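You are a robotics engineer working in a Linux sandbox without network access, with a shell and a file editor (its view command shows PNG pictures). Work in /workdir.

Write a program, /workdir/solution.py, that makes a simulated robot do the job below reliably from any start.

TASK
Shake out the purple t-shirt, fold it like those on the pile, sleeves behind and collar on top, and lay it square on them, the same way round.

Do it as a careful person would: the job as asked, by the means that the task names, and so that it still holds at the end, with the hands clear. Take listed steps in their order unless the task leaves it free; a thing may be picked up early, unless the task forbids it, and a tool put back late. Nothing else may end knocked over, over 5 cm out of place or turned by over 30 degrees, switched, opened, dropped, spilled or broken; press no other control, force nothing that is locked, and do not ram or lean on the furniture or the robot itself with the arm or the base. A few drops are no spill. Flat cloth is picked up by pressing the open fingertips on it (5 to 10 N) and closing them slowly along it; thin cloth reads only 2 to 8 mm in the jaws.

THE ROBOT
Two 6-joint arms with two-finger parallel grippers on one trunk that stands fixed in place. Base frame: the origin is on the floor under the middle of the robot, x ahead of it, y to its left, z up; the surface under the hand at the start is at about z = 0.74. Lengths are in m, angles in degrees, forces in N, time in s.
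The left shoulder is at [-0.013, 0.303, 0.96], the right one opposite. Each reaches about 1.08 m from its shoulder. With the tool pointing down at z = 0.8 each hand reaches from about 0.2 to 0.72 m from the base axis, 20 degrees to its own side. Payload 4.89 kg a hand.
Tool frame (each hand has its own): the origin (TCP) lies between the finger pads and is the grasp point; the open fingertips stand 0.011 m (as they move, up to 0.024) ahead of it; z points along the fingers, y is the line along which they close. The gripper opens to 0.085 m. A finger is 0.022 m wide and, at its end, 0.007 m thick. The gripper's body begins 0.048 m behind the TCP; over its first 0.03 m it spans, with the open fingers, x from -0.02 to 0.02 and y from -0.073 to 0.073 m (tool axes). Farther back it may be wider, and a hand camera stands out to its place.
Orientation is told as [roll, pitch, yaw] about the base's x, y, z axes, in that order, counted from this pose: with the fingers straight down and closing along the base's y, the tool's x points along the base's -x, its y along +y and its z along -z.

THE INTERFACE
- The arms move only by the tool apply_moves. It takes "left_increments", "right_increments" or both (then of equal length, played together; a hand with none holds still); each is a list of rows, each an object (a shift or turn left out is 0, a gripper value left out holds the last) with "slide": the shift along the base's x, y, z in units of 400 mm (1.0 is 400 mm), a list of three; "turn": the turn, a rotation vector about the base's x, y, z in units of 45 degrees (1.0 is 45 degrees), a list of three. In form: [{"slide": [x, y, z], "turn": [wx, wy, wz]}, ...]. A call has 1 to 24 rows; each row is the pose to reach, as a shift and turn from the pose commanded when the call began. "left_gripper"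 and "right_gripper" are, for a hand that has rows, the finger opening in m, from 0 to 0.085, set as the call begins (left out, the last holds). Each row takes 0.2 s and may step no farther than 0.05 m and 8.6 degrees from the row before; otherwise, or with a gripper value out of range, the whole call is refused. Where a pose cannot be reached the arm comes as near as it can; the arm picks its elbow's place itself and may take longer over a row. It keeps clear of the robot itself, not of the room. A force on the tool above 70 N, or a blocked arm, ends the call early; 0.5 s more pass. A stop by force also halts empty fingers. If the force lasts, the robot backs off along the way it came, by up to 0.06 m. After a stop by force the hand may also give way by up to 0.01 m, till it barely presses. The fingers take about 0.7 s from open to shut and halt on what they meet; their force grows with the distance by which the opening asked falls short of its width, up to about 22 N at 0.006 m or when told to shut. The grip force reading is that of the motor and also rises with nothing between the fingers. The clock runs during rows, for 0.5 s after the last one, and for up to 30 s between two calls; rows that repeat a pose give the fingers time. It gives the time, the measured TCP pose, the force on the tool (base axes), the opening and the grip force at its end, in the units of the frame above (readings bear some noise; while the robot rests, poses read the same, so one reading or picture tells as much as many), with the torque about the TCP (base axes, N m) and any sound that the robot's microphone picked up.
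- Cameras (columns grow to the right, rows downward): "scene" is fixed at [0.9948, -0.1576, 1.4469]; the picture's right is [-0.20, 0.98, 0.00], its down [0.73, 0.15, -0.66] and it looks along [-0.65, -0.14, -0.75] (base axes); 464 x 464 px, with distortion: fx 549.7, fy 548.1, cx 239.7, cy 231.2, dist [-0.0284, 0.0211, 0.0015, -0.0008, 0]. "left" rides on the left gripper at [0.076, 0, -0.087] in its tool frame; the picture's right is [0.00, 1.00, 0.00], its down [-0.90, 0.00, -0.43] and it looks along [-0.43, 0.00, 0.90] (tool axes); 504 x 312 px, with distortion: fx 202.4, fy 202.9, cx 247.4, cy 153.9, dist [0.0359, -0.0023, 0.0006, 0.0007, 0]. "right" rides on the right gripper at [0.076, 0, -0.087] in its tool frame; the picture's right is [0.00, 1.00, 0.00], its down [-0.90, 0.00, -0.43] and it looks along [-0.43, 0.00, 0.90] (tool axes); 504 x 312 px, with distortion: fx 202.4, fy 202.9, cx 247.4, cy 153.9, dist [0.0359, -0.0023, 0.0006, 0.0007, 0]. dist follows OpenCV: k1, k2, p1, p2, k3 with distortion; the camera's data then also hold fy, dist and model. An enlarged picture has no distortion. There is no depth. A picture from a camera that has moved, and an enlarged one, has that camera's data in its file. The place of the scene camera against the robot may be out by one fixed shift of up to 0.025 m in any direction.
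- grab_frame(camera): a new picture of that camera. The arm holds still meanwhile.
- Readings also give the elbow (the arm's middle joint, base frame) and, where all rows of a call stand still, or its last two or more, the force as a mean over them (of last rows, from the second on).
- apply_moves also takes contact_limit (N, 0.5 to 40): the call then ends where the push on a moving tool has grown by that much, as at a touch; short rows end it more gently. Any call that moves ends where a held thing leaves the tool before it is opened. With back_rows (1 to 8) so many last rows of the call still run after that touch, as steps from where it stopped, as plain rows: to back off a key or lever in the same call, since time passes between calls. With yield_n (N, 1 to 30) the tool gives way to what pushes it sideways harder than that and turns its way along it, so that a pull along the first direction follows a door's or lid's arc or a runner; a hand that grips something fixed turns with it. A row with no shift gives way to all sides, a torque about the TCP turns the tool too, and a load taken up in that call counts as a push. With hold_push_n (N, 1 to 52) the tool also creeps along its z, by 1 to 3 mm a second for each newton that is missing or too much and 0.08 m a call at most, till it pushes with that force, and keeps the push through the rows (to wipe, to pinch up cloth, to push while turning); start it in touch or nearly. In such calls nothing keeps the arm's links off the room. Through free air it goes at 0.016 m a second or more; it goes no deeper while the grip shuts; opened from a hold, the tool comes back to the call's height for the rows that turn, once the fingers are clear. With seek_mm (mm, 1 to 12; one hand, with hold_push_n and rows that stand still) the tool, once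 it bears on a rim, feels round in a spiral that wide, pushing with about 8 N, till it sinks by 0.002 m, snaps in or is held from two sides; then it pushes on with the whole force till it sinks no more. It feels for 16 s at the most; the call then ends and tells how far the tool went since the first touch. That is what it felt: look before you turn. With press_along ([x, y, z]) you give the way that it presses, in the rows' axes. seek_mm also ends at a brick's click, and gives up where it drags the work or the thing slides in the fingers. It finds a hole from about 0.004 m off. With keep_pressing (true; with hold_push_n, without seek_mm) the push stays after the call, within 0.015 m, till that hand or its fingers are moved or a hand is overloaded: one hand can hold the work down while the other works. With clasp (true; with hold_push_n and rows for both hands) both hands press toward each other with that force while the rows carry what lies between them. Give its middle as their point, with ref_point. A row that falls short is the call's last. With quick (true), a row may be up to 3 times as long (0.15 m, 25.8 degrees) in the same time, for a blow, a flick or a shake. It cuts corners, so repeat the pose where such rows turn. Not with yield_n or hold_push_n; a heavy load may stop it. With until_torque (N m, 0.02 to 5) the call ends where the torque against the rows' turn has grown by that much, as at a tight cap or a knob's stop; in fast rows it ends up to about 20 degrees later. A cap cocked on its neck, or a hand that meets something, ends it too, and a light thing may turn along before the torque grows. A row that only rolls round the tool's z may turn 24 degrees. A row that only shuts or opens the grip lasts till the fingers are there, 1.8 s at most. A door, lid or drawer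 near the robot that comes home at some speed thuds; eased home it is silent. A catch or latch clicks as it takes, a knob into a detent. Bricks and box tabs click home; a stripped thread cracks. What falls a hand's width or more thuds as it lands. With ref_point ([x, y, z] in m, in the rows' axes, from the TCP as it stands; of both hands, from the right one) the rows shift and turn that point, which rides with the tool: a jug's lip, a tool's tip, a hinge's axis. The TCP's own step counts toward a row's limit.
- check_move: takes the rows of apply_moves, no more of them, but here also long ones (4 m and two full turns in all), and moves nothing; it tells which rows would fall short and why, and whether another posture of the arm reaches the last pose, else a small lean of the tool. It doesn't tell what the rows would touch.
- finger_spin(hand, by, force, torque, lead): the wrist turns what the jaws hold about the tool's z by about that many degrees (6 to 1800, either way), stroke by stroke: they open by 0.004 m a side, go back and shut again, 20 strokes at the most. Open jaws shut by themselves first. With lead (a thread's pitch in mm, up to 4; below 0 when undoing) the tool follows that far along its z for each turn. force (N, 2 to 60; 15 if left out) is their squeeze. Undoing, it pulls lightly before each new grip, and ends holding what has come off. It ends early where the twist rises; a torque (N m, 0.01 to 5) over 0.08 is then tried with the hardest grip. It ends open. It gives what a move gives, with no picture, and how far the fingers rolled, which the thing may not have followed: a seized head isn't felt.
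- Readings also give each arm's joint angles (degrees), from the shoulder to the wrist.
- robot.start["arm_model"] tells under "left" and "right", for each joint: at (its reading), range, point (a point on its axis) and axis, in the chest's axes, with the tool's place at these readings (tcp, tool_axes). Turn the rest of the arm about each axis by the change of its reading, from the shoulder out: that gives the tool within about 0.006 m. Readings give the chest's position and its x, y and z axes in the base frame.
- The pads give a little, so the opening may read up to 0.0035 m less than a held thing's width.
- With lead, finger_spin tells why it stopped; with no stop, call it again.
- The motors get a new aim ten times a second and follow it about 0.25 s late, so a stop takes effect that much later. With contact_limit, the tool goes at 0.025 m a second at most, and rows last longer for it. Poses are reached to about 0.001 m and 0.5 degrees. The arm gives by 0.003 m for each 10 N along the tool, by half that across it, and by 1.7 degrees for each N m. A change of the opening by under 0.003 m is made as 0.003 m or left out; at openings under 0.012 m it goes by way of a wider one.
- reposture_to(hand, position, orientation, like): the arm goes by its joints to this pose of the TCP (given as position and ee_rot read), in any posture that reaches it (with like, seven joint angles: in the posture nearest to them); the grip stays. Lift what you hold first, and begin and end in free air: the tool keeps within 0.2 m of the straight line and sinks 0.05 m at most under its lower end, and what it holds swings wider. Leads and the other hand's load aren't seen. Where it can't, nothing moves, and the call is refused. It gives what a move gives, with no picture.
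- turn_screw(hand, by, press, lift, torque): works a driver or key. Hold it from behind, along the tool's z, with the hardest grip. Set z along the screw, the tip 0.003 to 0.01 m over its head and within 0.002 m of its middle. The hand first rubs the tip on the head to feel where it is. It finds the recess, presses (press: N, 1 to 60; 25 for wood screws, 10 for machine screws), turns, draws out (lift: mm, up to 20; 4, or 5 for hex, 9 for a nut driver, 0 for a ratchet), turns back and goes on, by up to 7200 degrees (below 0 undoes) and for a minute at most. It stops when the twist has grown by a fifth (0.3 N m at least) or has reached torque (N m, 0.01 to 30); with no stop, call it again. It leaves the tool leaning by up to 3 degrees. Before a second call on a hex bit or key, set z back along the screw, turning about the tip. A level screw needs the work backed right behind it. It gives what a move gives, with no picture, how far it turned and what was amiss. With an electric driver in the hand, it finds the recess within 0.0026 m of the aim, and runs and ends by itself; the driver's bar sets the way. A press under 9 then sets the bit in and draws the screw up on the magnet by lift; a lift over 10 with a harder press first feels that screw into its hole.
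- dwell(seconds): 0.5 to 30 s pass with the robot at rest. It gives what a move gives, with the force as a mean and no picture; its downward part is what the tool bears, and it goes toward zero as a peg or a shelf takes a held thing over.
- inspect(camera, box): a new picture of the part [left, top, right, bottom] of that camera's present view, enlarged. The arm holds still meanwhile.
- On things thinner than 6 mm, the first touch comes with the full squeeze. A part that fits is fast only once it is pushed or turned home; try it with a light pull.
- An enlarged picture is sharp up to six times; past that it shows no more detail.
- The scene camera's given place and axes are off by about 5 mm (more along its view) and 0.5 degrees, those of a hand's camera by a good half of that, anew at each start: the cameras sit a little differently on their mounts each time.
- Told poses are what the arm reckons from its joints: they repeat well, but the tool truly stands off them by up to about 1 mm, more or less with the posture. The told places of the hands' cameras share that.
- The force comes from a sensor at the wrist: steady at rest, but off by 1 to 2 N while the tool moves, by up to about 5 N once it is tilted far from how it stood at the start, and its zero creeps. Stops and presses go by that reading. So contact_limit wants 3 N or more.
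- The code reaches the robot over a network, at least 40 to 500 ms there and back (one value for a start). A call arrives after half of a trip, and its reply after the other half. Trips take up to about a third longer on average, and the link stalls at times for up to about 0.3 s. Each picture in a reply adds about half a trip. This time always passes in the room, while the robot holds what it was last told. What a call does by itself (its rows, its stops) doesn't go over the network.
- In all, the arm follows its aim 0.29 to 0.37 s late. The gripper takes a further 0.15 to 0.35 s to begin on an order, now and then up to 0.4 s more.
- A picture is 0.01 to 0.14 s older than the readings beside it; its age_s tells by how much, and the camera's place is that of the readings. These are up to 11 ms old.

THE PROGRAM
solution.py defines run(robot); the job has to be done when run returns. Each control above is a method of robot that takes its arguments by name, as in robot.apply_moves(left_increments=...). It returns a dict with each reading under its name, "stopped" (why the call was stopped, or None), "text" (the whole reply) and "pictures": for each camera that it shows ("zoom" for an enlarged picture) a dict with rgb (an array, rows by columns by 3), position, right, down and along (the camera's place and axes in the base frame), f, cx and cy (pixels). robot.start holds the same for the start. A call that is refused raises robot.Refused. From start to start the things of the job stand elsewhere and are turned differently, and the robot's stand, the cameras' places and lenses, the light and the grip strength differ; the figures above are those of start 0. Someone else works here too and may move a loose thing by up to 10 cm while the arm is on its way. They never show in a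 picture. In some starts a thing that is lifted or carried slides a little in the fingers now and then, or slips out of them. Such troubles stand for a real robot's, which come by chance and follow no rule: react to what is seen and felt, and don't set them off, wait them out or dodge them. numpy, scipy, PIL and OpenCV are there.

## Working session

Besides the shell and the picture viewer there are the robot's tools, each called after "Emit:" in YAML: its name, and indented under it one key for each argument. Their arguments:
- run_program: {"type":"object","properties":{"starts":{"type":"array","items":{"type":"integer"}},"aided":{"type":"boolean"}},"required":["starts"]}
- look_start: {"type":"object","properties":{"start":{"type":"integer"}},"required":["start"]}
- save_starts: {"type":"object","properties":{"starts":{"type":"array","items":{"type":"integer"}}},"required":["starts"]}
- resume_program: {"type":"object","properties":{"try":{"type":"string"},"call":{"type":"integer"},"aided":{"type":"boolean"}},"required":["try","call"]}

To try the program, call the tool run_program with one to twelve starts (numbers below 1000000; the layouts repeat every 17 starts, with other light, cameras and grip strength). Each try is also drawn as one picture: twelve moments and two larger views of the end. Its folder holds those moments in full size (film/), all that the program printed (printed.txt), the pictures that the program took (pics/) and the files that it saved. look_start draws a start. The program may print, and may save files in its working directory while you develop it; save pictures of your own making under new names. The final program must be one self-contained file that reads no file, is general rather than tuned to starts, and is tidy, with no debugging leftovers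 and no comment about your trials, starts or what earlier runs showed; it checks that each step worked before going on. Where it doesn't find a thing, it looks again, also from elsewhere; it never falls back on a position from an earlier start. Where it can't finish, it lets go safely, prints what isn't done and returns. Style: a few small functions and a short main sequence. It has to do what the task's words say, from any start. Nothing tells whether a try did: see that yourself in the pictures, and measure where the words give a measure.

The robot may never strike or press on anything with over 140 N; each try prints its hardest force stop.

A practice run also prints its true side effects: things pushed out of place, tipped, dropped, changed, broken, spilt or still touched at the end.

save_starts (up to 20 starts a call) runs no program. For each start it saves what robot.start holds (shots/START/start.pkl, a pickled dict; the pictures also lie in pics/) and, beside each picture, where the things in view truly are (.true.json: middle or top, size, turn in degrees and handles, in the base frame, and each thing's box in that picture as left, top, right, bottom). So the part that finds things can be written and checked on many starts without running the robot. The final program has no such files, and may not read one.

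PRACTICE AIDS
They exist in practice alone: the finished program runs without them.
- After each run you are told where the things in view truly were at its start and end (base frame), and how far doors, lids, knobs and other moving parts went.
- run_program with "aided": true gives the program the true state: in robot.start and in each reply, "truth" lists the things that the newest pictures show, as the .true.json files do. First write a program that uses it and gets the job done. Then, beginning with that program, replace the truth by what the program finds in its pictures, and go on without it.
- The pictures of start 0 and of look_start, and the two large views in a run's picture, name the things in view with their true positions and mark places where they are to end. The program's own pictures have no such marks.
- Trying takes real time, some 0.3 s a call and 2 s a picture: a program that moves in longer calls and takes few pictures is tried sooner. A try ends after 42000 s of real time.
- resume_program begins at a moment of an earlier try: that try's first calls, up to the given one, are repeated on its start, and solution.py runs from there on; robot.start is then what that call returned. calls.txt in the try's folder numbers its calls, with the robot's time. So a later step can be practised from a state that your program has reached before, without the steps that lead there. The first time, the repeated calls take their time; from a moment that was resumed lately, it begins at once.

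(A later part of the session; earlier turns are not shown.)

```bash
cd /workdir; cat dev/c4_fold.py
```

```text
# ---------------------------------------------------------------- folding

FOLD_LINE, FOLDED_LENGTH = 0.091, 0.235


def plan_fold(table, spots, target, bite):
    """Turns the cloth at the spots over in an arc. target(held point) gives its end, top, last height and last lean.
    A hand that closed askew turns to the mirrored angle on the way, as the cloth in it does."""
    def arc(pinch, share):
        start, (end, top, height, lean) = pinch.held, target(pinch.held)
        return [waypoint(start + k * (end - start), 0.004 + k * height + top * (1 - abs(2 * k - 1) ** 1.5),
                         k * lean * unit(end - start), -k * share * pinch.askew) for k in np.arange(1, 7) / 6]

    def routes(pinches):
        for share in (2, 1, 0) if any(pinch.askew for pinch in pinches.values()) else (2,):
            yield 150 * (2 - share), [arc(pinch, share) for pinch in pinches.values()]

    return plan_carry(spots, routes, table.relief, bite)


def follow(arms, table, cloth, frame, side):
    """Looks at the shirt again and finds its frame by the part of the outline that was left alone."""
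    still = frame.local(cloth.outline[::4])
    still = still[side * still[:, 0] < 0.04]
    now = table.find_shirt(arms, frame.world([0, LENGTH / 2]), 0.008)
    shifts = [0, now.points.mean(0) - cloth.points.mean(0)]
    frames = [fit(now, Frame(frame.origin + shift, frame.angle), still) for shift in shifts]
    frame = min(frames, key=lambda found: abs(gaps(now, found, still)).mean())
    if abs(gaps(now, frame, still)).mean() > 0.008:
        raise Spoiled("the shirt slid out of shape")
    return now, frame


def flap_spot(cloth, frame, side, zone):
    """Where to take hold of a side's hem corner or sleeve, and how far that part sticks out over the fold line."""
    points = frame.local(cloth.outline) * [side, 1]
    points = points[points[:, 1] < 0.14] if zone == "hem" else points[points[:, 1] >= 0.22]
    excess = points[:, 0].max() - FOLD_LINE
    if zone == "hem":
        points = points[points[:, 0] > FOLD_LINE + 0.5 * excess] if excess > 0 else points
        return points[np.argmax(points @ [1, -0.7])] + [-0.01, 0.012], excess
    return points[points[:, 0] > FOLD_LINE + excess - 0.012].mean(0) - [0.01, 0], excess


def plan_side_fold(table, frame, side, spots, layer=0, bite=0.03, aside=0.0):
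    """Turns the cloth at these spots, given as if on the left side, over that side's fold line.
    The spots are moved aside, away from the shirt's tips, by this much."""
    def target(point):
        x, y = frame.local(point) * [side, 1]
        mirror, top = 2 * FOLD_LINE - x, 0.7 * (x - FOLD_LINE)
        if y < 0.2:
            return frame.world([side * min(mirror + 0.01, 0.06), 0.012 + aside]), max(top, 0.03), 0.014, 10
        slack, reach, least = (0.018, 0.06, 0.03) if len(spots) == 2 else (0.002, 0.03, 0.075)
        return frame.world([side * min(mirror + slack, reach), y]), max(top, least), 0.024 + 0.01 * layer, 30

    spots = [(x, y + aside) if y < 0.2 else (x - 0.6 * aside, y) for x, y in spots]
    plan = plan_fold(table, [(frame.world([side * x, y]), -side * frame.x) for x, y in spots], target, bite)
    if plan and (len(spots) == 1 or plan.cost < 280):
        return plan


def fold_sides(arms, table, cloth, frame):
    """Folds both sides with their sleeves onto the back; gives what is seen then, and the frame."""
    for layer, side in enumerate(sorted((1, -1), key=lambda side: side * frame.x @ table.frame.y)):
        bite = 0.03
        for zones in (["hem", "sleeve"], ["sleeve"], ["hem"], ["sleeve"], ["hem"]):
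            spots, excesses = zip(*[flap_spot(cloth, frame, side, zone) for zone in zones])
            plans = (plan_side_fold(table, frame, side, spots, layer, bite, aside) for aside in (0, 0.02, 0.04)[:5 - 2 * len(zones)])
            plan = next(filter(None, plans), None) if min(excesses) > 0.02 else None
            if plan:
                bite = bite if arms.carry(plan, stroke=0.02) else 0.042
                cloth, frame = follow(arms, table, cloth, frame, side)
        if max(flap_spot(cloth, frame, side, zone)[1] for zone in ("hem", "sleeve")) > 0.035:
            raise Spoiled("a side would not stay folded in")
    return cloth, frame


def strip_frame(cloth, frame):
    """The frame of a shirt whose sides are folded in, from the middles of its two ends."""
    x, y = frame.local(cloth.points).T
    ends = [frame.world([np.percentile(x[abs(y - y.min() - place) < 0.03], [2, 98]).mean(), y.min() + place]) for place in (0.06, 0.34)]
    frame = Frame(ends[0], angle(ends[1] - ends[0]))
    return Frame(frame.world([0, np.percentile(frame.local(cloth.points)[:, 1], 1) - 0.004]), frame.angle)


def plan_half_fold(table, frame, spots, length):
    def target(point):
        x, y = frame.local(point)
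        return frame.world([x, 2 * (length - FOLDED_LENGTH) - 0.014 - y]), 0.135, 0.03, 30

    return plan_fold(table, [(frame.world(spot), frame.y) for spot in spots], target, 0.036)


def fold_in_half(arms, table, cloth, frame):
    """Brings the hem over toward the shoulders; gives what is seen then, and the frame."""
    for depth in (0.012, 0.018, 0.024, 0.032):
        frame = strip_frame(cloth, frame)
        x, y = frame.local(cloth.points).T
        edges = np.percentile(x[y < 0.035], [99, 1])
        plans = (plan_half_fold(table, frame, [[place, y[abs(x - place) < 0.008].min() + depth] for place in places], y.max())
                 for places in (edges - [0.016, -0.016], edges - [0.008, -0.008]))
        held = arms.carry(next(filter(None, plans), None), thickness=0.004, force=8, stroke=0.025)
        cloth = table.find_shirt(arms, frame.world([0, LENGTH * (0.72 if held else 0.5)]), 0.014)
        length = np.ptp(frame.local(cloth.outline)[:, 1])
        if length < 0.28:
            return cloth, frame
        if length < np.ptp(y) - 0.04:
            break
    raise Spoiled("the shirt could not be folded in half")


# ---------------------------------------------------------------- laying it on the pile

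STACK_BITE, STACK_STROKE, STACK_LEAN, BEYOND = 0.05, -0.02, 35, -0.004
LAY_DOWN = (1.14, 1.04), (1.0, 0.9), (0.68, 0.73), (0.33, 0.44), (0.13, 0.2), (0, 0)


def plan_hang(table, package, size, goal, floor, flip):
    """Lifts the folded shirt by the corners of its fold till it hangs, and lays it down at the goal, collar first."""
    def way(pinch, turn):
        x, y = package.local(pinch.held)
        hang, low, twist = size[1] / 2 - y, floor + 0.025, turn - 2 * flip * pinch.askew
        top = low + hang + 0.02
        lifted, over = package.world([0, y + 0.08]), goal.world([0, y + BEYOND + LAY_DOWN[0][0] * hang])
        points = [waypoint(package.world([x, y + ahead]), height) for ahead, height in ((0.03, 0.07), (0.06, 0.16), (0.08, top))]
        points += [waypoint(lifted + k * (over - lifted) + x * heading(package.angle + 90 + k * turn), top, turn=k * twist)
                   for k in (0.3, 0.6, 0.9)]
        return points + [waypoint(goal.world([-x if flip else x, y + BEYOND + short * hang]), low + high * hang,
                                  -STACK_LEAN * (1 - 0.6 * short) * goal.y, twist) for short, high in LAY_DOWN]

    def routes(pinches):
        stance = line_turn(pinches["left"].held, pinches["right"].held)
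        turn = wrap(stance + goal.angle - package.angle + 180 * flip) - stance
        if abs(stance + turn) < 125:
            yield abs(turn) / 4, [way(pinch, turn) for pinch in pinches.values()], goal

    corners = mirrored([[size[0] / 2 - 0.022, STACK_BITE / 2 - 0.006 - size[1] / 2]])
    return plan_carry([(corner, package.y) for corner in package.world(corners)], routes, table.relief, STACK_BITE)


def plan_push(table, start, shift):
    """How shut fingers can push the pile along one of its axes; or None."""
    ahead = unit(start.world(shift) - start.origin)
    rim = start.world([0, 0.008] - unit(shift) * (PILE_SIZE / 2 + 0.007))
    stations = [(-0.026, 0.12), (-0.026, 0.002), (norm(shift), 0.002), (norm(shift) - 0.015, 0.008), (norm(shift) - 0.015, 0.12)]
    leans = LEANS[LEANS @ ahead < -10]
    options = []
    for (hand, other), turn in itertools.product(itertools.permutations(SIDE), range(-90, 91, 45)):
        poses = np.tile([waypoint(rim + along * ahead, height, turn=turn + angle(rim - BASE[hand][:2]))
                         for along, height in stations], (len(leans), 1, 1))
        poses[..., 3:5] = leans[:, None]
        poses[..., 2] += 0.012 * np.sin(np.radians(norm(leans)))[:, None]
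        bad, balls = trouble(hand, poses, table.fixed)
        bad += clash(balls, arm_at(other, PARK[other])[0], 0.035)
        costs = 2e4 * bad.max(1) + norm(leans + 25 * ahead) + abs(turn) / 10
        options.append(SimpleNamespace(cost=costs.min(), hand=hand, poses=poses[costs.argmin()], end=start.shifted(shift)))
    best = min(options, key=lambda option: option.cost)
    return best if best.cost < 250 else None


def push_pile(arms, table, goal, axes):
    """Pushes the pile to the goal, first along one of its axes and then along the other."""
    for axis in np.eye(2)[axes]:
        shift = axis * table.pile.local(goal.origin)
        plan = norm(shift) > 0.018 and plan_push(table, table.pile, shift)
        if plan and arms.travel({plan.hand: plan.poses[0]}, opening=0):
            if arms.go({plan.hand: plan.poses[1:2]}, step=0.03) and arms.go({plan.hand: plan.poses[2:3]}, step=0.012):
                table.set_pile(arms, plan.end)
            arms.go({plan.hand: arms.pose(plan.hand) + plan.poses[3:] - plan.poses[2]}, step=0.03, settle=0)


def pile_places(table):
    """Where the pile stands, and the places nearer to the left arm to which it can be pushed and from which it can be put back."""
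    def both_ways(start, shift):
        return not shift.any() or plan_push(table, start, shift) and plan_push(table, start.shifted(shift), -shift)

    places = [table.pile]
    for aside in np.outer([0, 0.06, 0.12], [1, 0]):
        if both_ways(table.pile, aside):
            start = table.pile.shifted(aside)
            places += [start.shifted(nearer) for nearer in np.outer(np.arange(not aside.any(), 7), [0, -0.03])
                       if table.frame.local(start.world(nearer))[1] > 0.1 and both_ways(start, nearer)]
    return places


def plan_delivery(table, package, size, flip, goals):
    """The best way to lay the folded shirt on the pile, with the pile at one of these places."""
    body = package.world(mirrored(polyline((0, -0.5), (0.5, -0.5), (0.5, 0.5), (0, 0.5), spacing=0.1)) * size)
    plans = []
    for goal in goals:
        shift = table.pile.local(goal.origin).round(3)
        swept = [table.pile.shifted(shift * part) for part in ([1, 0], [1, 0.5], [1, 1]) if shift.any()]
        if not any((abs(frame.local(body)) < PILE_SIZE / 2 - 0.005).all(1).any() for frame in swept):
            plan = plan_hang(table, package, size, goal, PILE_HEIGHT, flip)
            if plan:
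                plan.cost += 200 * np.count_nonzero(shift) + 500 * abs(shift).sum()
                plans.append(plan)
    return min(plans, key=lambda plan: plan.cost, default=None)


def plan_stopover(table, package, size, flip, goals):
    """Lays the folded shirt face up on the table, turned so that the hands can change over and take it on to the pile."""
    def cost(where, _):
        ends = [(where([0.07, y]), where([-0.07, y]), height) for y, height in ((-0.09, 0), (0.08, 0.25))]
        return sum(pair_strain(a, b, height) + pair_strain(b, a, height) for a, b, height in ends) / 2

    plans = []
    for _, stop in placements(table, mirrored([[0.07, 0.09], [0.07, -0.09]]), cost)[:12]:
        plan = plan_hang(table, package, size, stop, 0, flip)
        sequel = plan and plan_delivery(table, stop, size, False, goals)
        if sequel:
            plan.cost += sequel.cost
            plans.append(plan)
    return min(plans, key=lambda plan: plan.cost, default=None)


def faults(table, cloth):
    """How the shirt on the pile falls short of neat; each measure reaches 1 at its limit."""
    package, size = rectangle(cloth, table.pile.angle)
    edges = np.percentile(table.pile.local(cloth.points), [0.7, 99.3], axis=0) * [[-1], [1]]
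    emblem = cloth.emblem[at(cloth.gap, cloth.emblem) < -0.008]
    x, y = package.local(emblem.mean(0)) if len(emblem) else (1, 1)
    pink = ~grown(~(cloth.view.pink & cloth.view.seen), 0.004) & (norm(GRID - table.pile_at) < 0.26)
    return {"of another size": abs(size - table.pile_size - 0.006).max() / 0.023,
            "off the pile's edges": max(abs(edges - table.pile_size / 2 - 0.003).max(), cloth.gap[pink].max(initial=0)) / 0.022,
            "askew": abs(wrap(package.angle - table.pile.angle)) / 8,
            "ragged": max((1 - cloth.area / size.prod()) / 0.07, (abs(package.local(cloth.outline)) - size / 2).max() / 0.02),
            "not showing its front": max(abs(x) / 0.022, abs(y + 0.04) / 0.04, 0.0027 / (len(emblem) * CELL ** 2 + 1e-6))}


def lay_on_pile(arms, table, cloth, frame):
    """Turns the folded shirt face up and lays it on the pile; gives what is seen then."""
    for _ in range(6):
        package, size = rectangle(cloth, frame.angle)
        if abs(size - table.pile_size - [0.004, 0]).max() > 0.035:
            raise Spoiled("the folded shirt is not of the pile's shape")
        flip, goals = not shows_print(cloth), pile_places(table)
        plan = plan_delivery(table, package, size, flip, goals)
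        if plan and plan.note[0] is not table.pile:
            push_pile(arms, table, plan.note[0], [0, 1])
            table.find_pile(arms)
            plan = plan_hang(table, package, size, table.pile, PILE_HEIGHT, flip)
        elif not plan:
            plan = plan_stopover(table, package, size, flip, goals)
            if not plan:
                break
        frame = plan.note[0] if arms.carry(plan, thickness=0.014, force=12, stroke=STACK_STROKE, slow_from=8) else package
        if frame is table.pile:
            return table.find_shirt(arms, table.pile_at, PILE_HEIGHT + 0.01, height=0.36)
        cloth = table.find_shirt(arms, frame.origin, 0.014)
    raise Spoiled("the folded shirt could not be laid on the pile")


def stack(arms, table, cloth, frame):
    """Lays the folded shirt on the pile, puts the pile back if it was drawn nearer, and checks the result."""
    def check(cloth):
        wrong = [fault for fault, measure in faults(table, cloth).items() if measure > 1]
        if wrong:
            raise Spoiled("the shirt on the pile is " + " and ".join(wrong))

    table.find_pile(arms)
    home = table.pile
    try:
        check(lay_on_pile(arms, table, cloth, frame))
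    finally:
        if home is not table.pile:
            push_pile(arms, table, home, [1, 0])
    if home is not table.pile:
        check(table.find_shirt(arms, table.pile_at, PILE_HEIGHT + 0.01, height=0.36))


def fold_and_stack(arms, table):
    """Does the whole job, starting over from the shaking out where a step has spoilt the shirt."""
    table.folding_places, table.used = {side: folding_places(table, side) for side in (1, -1)}, []
    while True:
        try:
            cloth, frame = shake_out(arms, table)
            cloth, frame = fold_sides(arms, table, cloth, frame)
            cloth, frame = fold_in_half(arms, table, cloth, frame)
            return stack(arms, table, cloth, frame)
        except Spoiled as reason:
            if arms.reading["clock"] > LAST_START:
                raise
            print("Starting over:", reason)


def run(robot):
    arms = Arms(robot)
    try:
        fold_and_stack(arms, Table(arms))
    except (Unfinished, robot.Refused) as reason:
        print("Not done:", reason)
    arms.travel({}, opening=0.085)
```

```bash
cd /workdir; cat dev/hook.py; cat dev/b.py; cat dev/t_hang.py; cat dev/mocks.sh; cat dev/mock2.py
```

```text
# ================= development hook
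import sys, time, traceback
V = dict(cap=620)
_log = open("log.txt", "w"); _poses = open("poses.txt", "w"); _S = SimpleNamespace(k=0, arms=None, pic=None, truth=None, tag="", cpu=time.process_time())
def _r(x): return np.round(np.asarray(x, float), 3).tolist()
def say(*a):
    print(f"{_S.arms.reading['clock']:6.1f}" if _S.arms else "", *a, file=_log, flush=True)
class _Robot:
    def __init__(s, r): s.r, s.start, s.n, s.Refused = r, r.start, 0, r.Refused
    def apply_moves(s, **a):
        out = s.r.apply_moves(**a); s.n += 1
        if out["stopped"]: say("   STOP", s.n, str(out["stopped"])[:150])
        for l in out.get("text", "").split("\n"):
            if "as far as" in l or "short" in l: say("   SHORT", s.n, l[:220])
        print(s.n, out["clock"], len(a.get("left_increments") or a["right_increments"]), *[k for k in ("quick", "hold_push_n") if k in a], *[(h[0], _r(out[h + "_position"]), out[h + "_ee_rot"], out[h + "_gripper_width"], out.get(h + "_joint angles")) for h in SIDE], file=_poses, flush=True)
        f = max(np.linalg.norm(out[h + "_ft_force"]) for h in SIDE)
        if f > 20: say("   FORCE", s.n, round(f))
        return out
    def grab_frame(s, **a):
        if _S.arms.reading["clock"] > V["cap"] and a["camera"] != "scene" and not _S.arms.holding(["left"]) and not _S.arms.holding(["right"]): V["cap"] = 1e9; raise Unfinished("cap")
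        out = s.r.grab_frame(**a); s.n += 1; _S.pic = out["pictures"][a["camera"]]; _S.truth = out.get("truth"); return out
def _ortho(p, c, z, half=.33, res=.0015, frame=None):
    g = np.stack(np.meshgrid(np.arange(half, -half, -res), np.arange(half, -half, -res)), -1)
    ray = np.dstack([Frame(c, frame or 0).world(g), np.full(g.shape[:2], TABLE + z)]) - p["position"]
    d = np.maximum(ray @ p["along"], 1e-3); x, y = ray @ p["right"] / d, ray @ p["down"] / d
    k1, k2, p1, p2, k3 = p.get("dist", np.zeros(5)); r2 = np.minimum(x * x + y * y, 4); q = 1 + r2 * (k1 + r2 * k2)
    return cv2.remap(np.ascontiguousarray(p["rgb"]), np.float32(p["f"] * x * q + p["cx"]), np.float32(p.get("fy", p["f"]) * y * q + p["cy"]), cv2.INTER_CUBIC)[..., ::-1]
def peek(arms):
    say("  peek call", arms.robot.n)
    for c in ("scene", "left", "right"):
        cv2.imwrite(f"p{_S.k:02d}_{arms.robot.n}_{c}.png", np.asarray(arms.robot.grab_frame(camera=c)["pictures"][c]["rgb"])[..., ::-1])
    return True
def _wrap(name, after=None, owner=None):
    f = getattr(owner, name) if owner else globals()[name]
    def g(*a, **k):
        if name in _TAGS: _S.tag = _TAGS[name]; say(name, "call", _S.arms.robot.n)
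        out = f(*a, **k)
        if after: after(out, *a, **k)
        return out
    setattr(owner, name, g) if owner else globals().__setitem__(name, g)
_TAGS = dict(draw_out="draw", lay_by_tips="tips", lay_by_hem="hem", fold_sides="side", fold_in_half="half", lay_on_pile="placed", push_pile="placed")
def _found(c, arms, colour, centre, level, height=None):
    if colour == "purple":
        _S.k += 1; cv2.imwrite(f"v{_S.k:02d}_{_S.tag}.png", _ortho(_S.pic, c.points.mean(0), level))
    t = [t for t in _S.truth or [] if "shirt" in t["name"] and (colour in t["name"] or "pink" in t["name"] and _S.tag in ("placed", "tug"))]
    say("  see", colour, _S.k, "call", arms.robot.n, _r(c.points.mean(0)), "area", round(c.area, 4), "emblem", round(len(c.emblem) * .04), "whole", c.whole, *[{k: v for k, v in x.items() if k not in ("name", "box")} for x in t[:2]])
    if colour == "purple" and _S.tag in ("placed", "tug", "half"):
        cv2.imwrite(f"w{_S.k:02d}_{_S.tag}.png", _ortho(_S.pic, _S.table.pile.origin if _S.tag != "half" else c.points.mean(0), level, .18, .0008, _S.table.pile.angle))
def _plan(p, spots, *a, **k):
    if any(f.name in ("sequel", "plan_delivery", "plan_stopover") for f in traceback.extract_stack()) and not k.get("top"): return
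    cpu = time.process_time(); _S.cpu, d = cpu, cpu - _S.cpu
    say("  plan", _r([s[0] for s in spots]), p and (round(p.cost), [(_r(n.origin), round(n.angle)) for n in p.note]), "cpu", round(d, 1))
    for h, path in (p.paths.items() if p else []):
        say("     ", h, "closing", round(p.pinches[h].closing), "askew", p.pinches[h].askew, "from", _r(path[0]), "to", _r(path[-1]), "leans", np.round(norm(path[:, 3:5])).astype(int).tolist())
def _pinched(ok, arms, plan, *a):
    say("  pinch", ok, *[(h, arms.reading[h + "_gripper_width"], _r((arms.pose(h) - plan.paths[h][0])[:3]), _r(arms.reading[h + "_ft_force"])) for h in plan.paths])
_release = Arms.release
def _rel(self, plan, *a, **k):
    say("  release", *[(h, self.reading[h + "_gripper_width"], _r((self.pose(h) - p[-1])[:3])) for h, p in plan.paths.items()]); _release(self, plan, *a, **k)
Arms.release = _rel
for _n in _TAGS: _wrap(_n)
_wrap("plan_delivery", lambda p, t, f, *a: any(x.name == "plan_stopover" for x in traceback.extract_stack()) or (say("  delivery"), _plan(p, [[f.origin]], top=1))); _wrap("plan_stopover", lambda p, t, f, *a: (say("  stopover"), _plan(p, [[f.origin]], top=1)))
_wrap("plan_push", lambda o, *a: any(x.name == "pile_places" for x in traceback.extract_stack()) or say("  push", o and (o.hand, round(o.cost), _r(o.poses[1]), _r(o.poses[2]))))
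_wrap("find", _found); _wrap("plan_carry", _plan); _wrap("pinch", _pinched, Arms)
_wrap("travel", lambda ok, arms, goals, *a, **k: ok or say("   TRAVEL FAILED", {h: (_r(g), _r(arms.pose(h))) for h, g in goals.items()}), Arms)
_wrap("find_hem", lambda o, c: say("  hem", o[0] and (_r(o[0].origin), round(o[0].angle)), round(o[1], 4)))
_wrap("plan_travel", lambda o, *a: (o.tight > .04 or len(o.route) > 4) and say("   route", len(o.route), "tight", round(o.tight, 3), "cost", round(o.cost)))
_wrap("strip_frame", lambda o, c, f: say("  strip", _r(o.origin), round(o.angle, 1), [_r(np.percentile(p[abs(p[:, 1] - y) < .01, 0], [0, 100])) for p in [o.local(c.points)] for y in (.02, .1, .2, .3, .37) if (abs(p[:, 1] - y) < .01).any()]))
_wrap("flat_frame", lambda o, c, h, k: say("  flat", o and (_r(o.origin), round(o.angle)), _r(np.ptp(h.local(c.outline), axis=0))))
_wrap("rectangle", lambda o, c, *a: say("  rect", _r(o[0].origin), round(o[0].angle, 1), _r(o[1]), "extent", _r([o[0].local(c.outline).min(0), o[0].local(c.outline).max(0)])))
_wrap("flap_spot", lambda o, c, f, s, z: o[1] > .02 and say("  flap", s, z, _r(o[0]), round(o[1], 3)))
_wrap("follow", lambda o, *a: say("  frame", _r(o[1].origin), round(o[1].angle, 1)))
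_wrap("set_pile", lambda o, t, a, f: (setattr(_S, "table", t), say("  pile", _r(f.origin), round(f.angle, 1))), Table)
_wrap("faults", lambda o, t, c: say("  faults", {k[:9]: round(float(v), 2) for k, v in o.items()}, "edges", _r(np.percentile(t.pile.local(c.points), [0.7, 99.3], axis=0)), "pile", _r(t.pile_size)))
_print = print
def print(*a, **k):
    if "file" not in k: say("PRINT", *a)
    _print(*a, **k)
_init = Arms.__init__
def _ini(self, robot): _init(self, robot); _S.arms = self
Arms.__init__ = _ini
_run = run
def run(robot):
    sc = VARIANTS and robot.start["pictures"].get("scene")
    V.update(VARIANTS.get(str(round(float(sc["f"]) + float(sc["position"][0]), 3)), {}) if sc else {}); say(V); globals().update({k: v for k, v in V.items() if k.isupper()})
    try: globals().get("experiment", _run)(_Robot(robot))
    except Exception:
        say(traceback.format_exc()); print("CRASH", traceback.format_exc()[-300:])
    say("end")
import sys; sys.path.insert(0,'/workdir/dev'); import mk
F=['c1_arms.py','c2_see.py','c3_spread.py','c4_fold.py','hook.py']
def build(V={},extra=[]): mk.build(F+extra,V)
if __name__=='__main__': build()
from tb import *
S=np.array([.188,.215])
def show(p): return p and (round(p.cost),[(h[0],int(p.pinches[h].askew),int(m.norm(q[0,3:5])),int(m.norm(q[:,3:5]).max()),int(m.norm(q[-1,3:5]))) for h,q in p.paths.items()])
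def pushes(t,g):
    x,y=t.pile.local(g.origin).round(3); L=[(t.pile,[x,0]),(t.pile.shifted([x,0]),[0,y]),(g,[0,-y]),(t.pile.shifted([x,0]),[-x,0])]
    return [(lambda o:o and (o.hand[0],round(o.cost)))(m.plan_push(t,f,np.array(s))) for f,s in L if any(s)]
if __name__=='__main__':
  for k in map(int,sys.argv[1:]):
    t=table(k); t0=time.time(); G=m.pile_places(t)
    print(k,'pile',t.frame.local(t.pile.origin).round(2),'goals',[(100*t.pile.local(g.origin)).round().astype(int).tolist() for g in G],round(time.time()-t0,1))
    for side in (1,-1):
        f=min(m.folding_places(t,side),key=lambda o:o[0])[1]; pk=m.Frame(f.world([0,.32]),f.angle); t0=time.time()
        p=m.plan_delivery(t,pk,S,True,G)
        print('  ',side,'package',t.frame.local(pk.origin).round(2),round(m.wrap(pk.angle)),end=' ')
        if not p:
            s=m.plan_stopover(t,pk,S,True,G); print('STOP',show(s),s and (t.frame.local(s.note[0].origin).round(2),round(m.wrap(s.note[0].angle))),end=' ')
            p=s and m.plan_delivery(t,s.note[0],S,False,G)
        print(show(p),p and (t.pile.local(p.note[0].origin).round(2),pushes(t,p.note[0])),round(time.time()-t0,1),'s',flush=True)
export OMP_NUM_THREADS=1; cd /workdir
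(for k in "$@"; do python3 dev/mock2.py $k; done > /tmp/m1.txt 2>&1 ) & ( for k in "$@"; do python3 dev/mock2.py $k up; done > /tmp/m2.txt 2>&1); wait; cat /tmp/m1.txt /tmp/m2.txt | tr -d "'" | sort -n -s -k1,1
"""kinematic mock: real survey pictures, then a scripted drawn shirt; checks planners and bugs"""
import sys, os, glob, pickle, json, time, numpy as np, cv2, importlib.util
sys.path.insert(0,'/workdir/dev'); import geo, mock1; from lay import L
from scipy.spatial.transform import Rotation as Rot
FLAT=mock1.FLAT; R0=mock1.R0
k=int(sys.argv[1]); os.makedirs(f'/tmp/mock/{k}{"u"*(len(sys.argv)>2)}',exist_ok=True); os.chdir(f'/tmp/mock/{k}{"u"*(len(sys.argv)>2)}')
sp=importlib.util.spec_from_file_location('m','/workdir/solution.py'); m=importlib.util.module_from_spec(sp); sp.loader.exec_module(m)
from surv import survey; d,P=survey(k)
pk=L[k]['folded pink t-shirt']; PILE=m.Frame(pk['centre'][:2],pk['yaw']+90); RECT=np.array([(.09,-.11),(.09,.11),(-.09,.11),(-.09,-.11)])
W=dict(poly=None,frame=None,bear=None,q=list(P))
class Robot(mock1.Robot):
    def apply_moves(s,**a): return dict(super().apply_moves(**a),stopped=None,text='')
    def grab_frame(s,camera):
        if camera=='scene': return dict(pictures={camera:s.start['pictures'][camera]})
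        if W['q']: return dict(pictures={camera:W['q'].pop(0)})
        p=dict(s.start['pictures'][camera]); R=Rot.from_euler('xyz',s.st[camera+'_ee_rot'],degrees=True).as_matrix()@R0
        p.update(position=s.st[camera+'_position']+R@[.076,0,-.087],right=R@[0,1,0],down=R@[-.903,0,-.43],along=R@[-.43,0,.903])
        im=np.full((312,504,3),170,np.uint8)
        def draw(f,q,z,c):
            q=np.vstack([np.linspace(a,b,8) for a,b in zip(q,np.roll(q,-1,0))])
            cv2.fillPoly(im,[np.nan_to_num(geo.project(p,np.c_[f.world(q),np.full(len(q),.74+z)])).round().astype(np.int32)],c)
        B=RECT*.3+[0,-.06]; draw(PILE,RECT,.03,(200,110,150)); draw(PILE,B,.03,(200,130,60))
        if W['poly'] is None:
            if m._S.tag=='' and W.get('pile'): return dict(pictures={camera:P[0]})
            W['pile']=1
        else:
            z=.06 if m._S.tag in('placed','tug') else .008; draw(W['frame'],W['poly'],z,(135,100,180))
            if W['bear'] is not None: draw(W['frame'],B+W['bear'],z,(200,130,60))
        p['rgb']=im; return dict(pictures={camera:p})
def after(name,fn):
    f=getattr(m,name)
    def g(*a,**k):
        t=time.time(); o=f(*a,**k); fn(o,*a); (not o or time.time()-t>5) and print(f'{name}:{bool(o)}:{time.time()-t:.0f}s',end=' '); return o
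    setattr(m,name,g)
def drawn(o,*a):
    if o: W.update(frame=o,poly=np.array([(0,-.03),(.04,.02),(.09,.2),(.06,.36),(0,.47),(-.07,.35),(-.05,.2),(-.03,.02)]),bear=None)
def tips(o,*a):
    if o: W.update(frame=m.Frame(o.world([0,.33]),o.angle+180),poly=np.minimum(FLAT,[1,.36]),bear=np.array([0,.25]) if len(sys.argv)>2 and len(a)<5 else None)
def hem(o,*a):
    if o: W.update(frame=m.Frame(o.world([0,-.015]),o.angle),poly=FLAT*[1,1]-np.outer(FLAT[:,0]*(abs(FLAT[:,0])>.22),[.1,0]),bear=None); print('lay',round(m.wrap(o.angle-a[1].frame.angle)),a[1].frame.local(o.origin).round(2),end=' ')
after('draw_out',drawn); after('lay_by_tips',tips); after('lay_by_hem',hem)
_c=m.Arms.carry
def carry(s,plan,*a,**k):
    o=_c(s,plan,*a,**k); t=m._S.tag
    if t in('side','half','tug','placed'): print(t,plan and (''.join(h[0] for h in plan.paths),round(plan.cost))+tuple(f'{p.askew}>{plan.paths[h][-1,5]-plan.paths[h][0,5]:.0f}' for h,p in plan.pinches.items() if p.askew)+((round(list(plan.paths.values())[0][-1,5]-list(plan.paths.values())[0][0,5]),[int(m.norm(p[-1,3:5])) for p in plan.paths.values()]) if t in('tug','placed') else ()),end=' ')
    if o and t=='side':
        q=np.vstack([np.linspace(a,b,6) for a,b in zip(W['poly'],np.roll(W['poly'],-1,0))]) if len(W['poly'])<20 else W['poly']
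        for p in plan.pinches.values():
            x,y=W['frame'].local(p.spot); side=np.sign(x); z=(q[:,1]<.17) if y<.16 else q[:,1]>=.17; q[z&(side*q[:,0]>.092),0]=side*.092
        W['poly']=q
    if o and t=='half': W.update(frame=m.Frame(W['frame'].world([0,.32]),W['frame'].angle),poly=RECT*[1,1.1],bear=None)
    if o and t=='tug': W.update(frame=PILE)
    if o and t=='placed': W.update(frame=PILE,poly=RECT,bear=np.zeros(2))
    return o
m.Arms.carry=carry
r=Robot(int(d.split('start')[1]) if os.path.exists('/workdir/shots/'+d.split('start')[1]) else k,None); r.start['pictures']={c:geo.load(f'{d}/pics/000_{c}.png') for c in ('scene','left','right')}
m.LAST_START=0; print(k,end=' '); m.run(r); print('clock',r.st['clock'])
```

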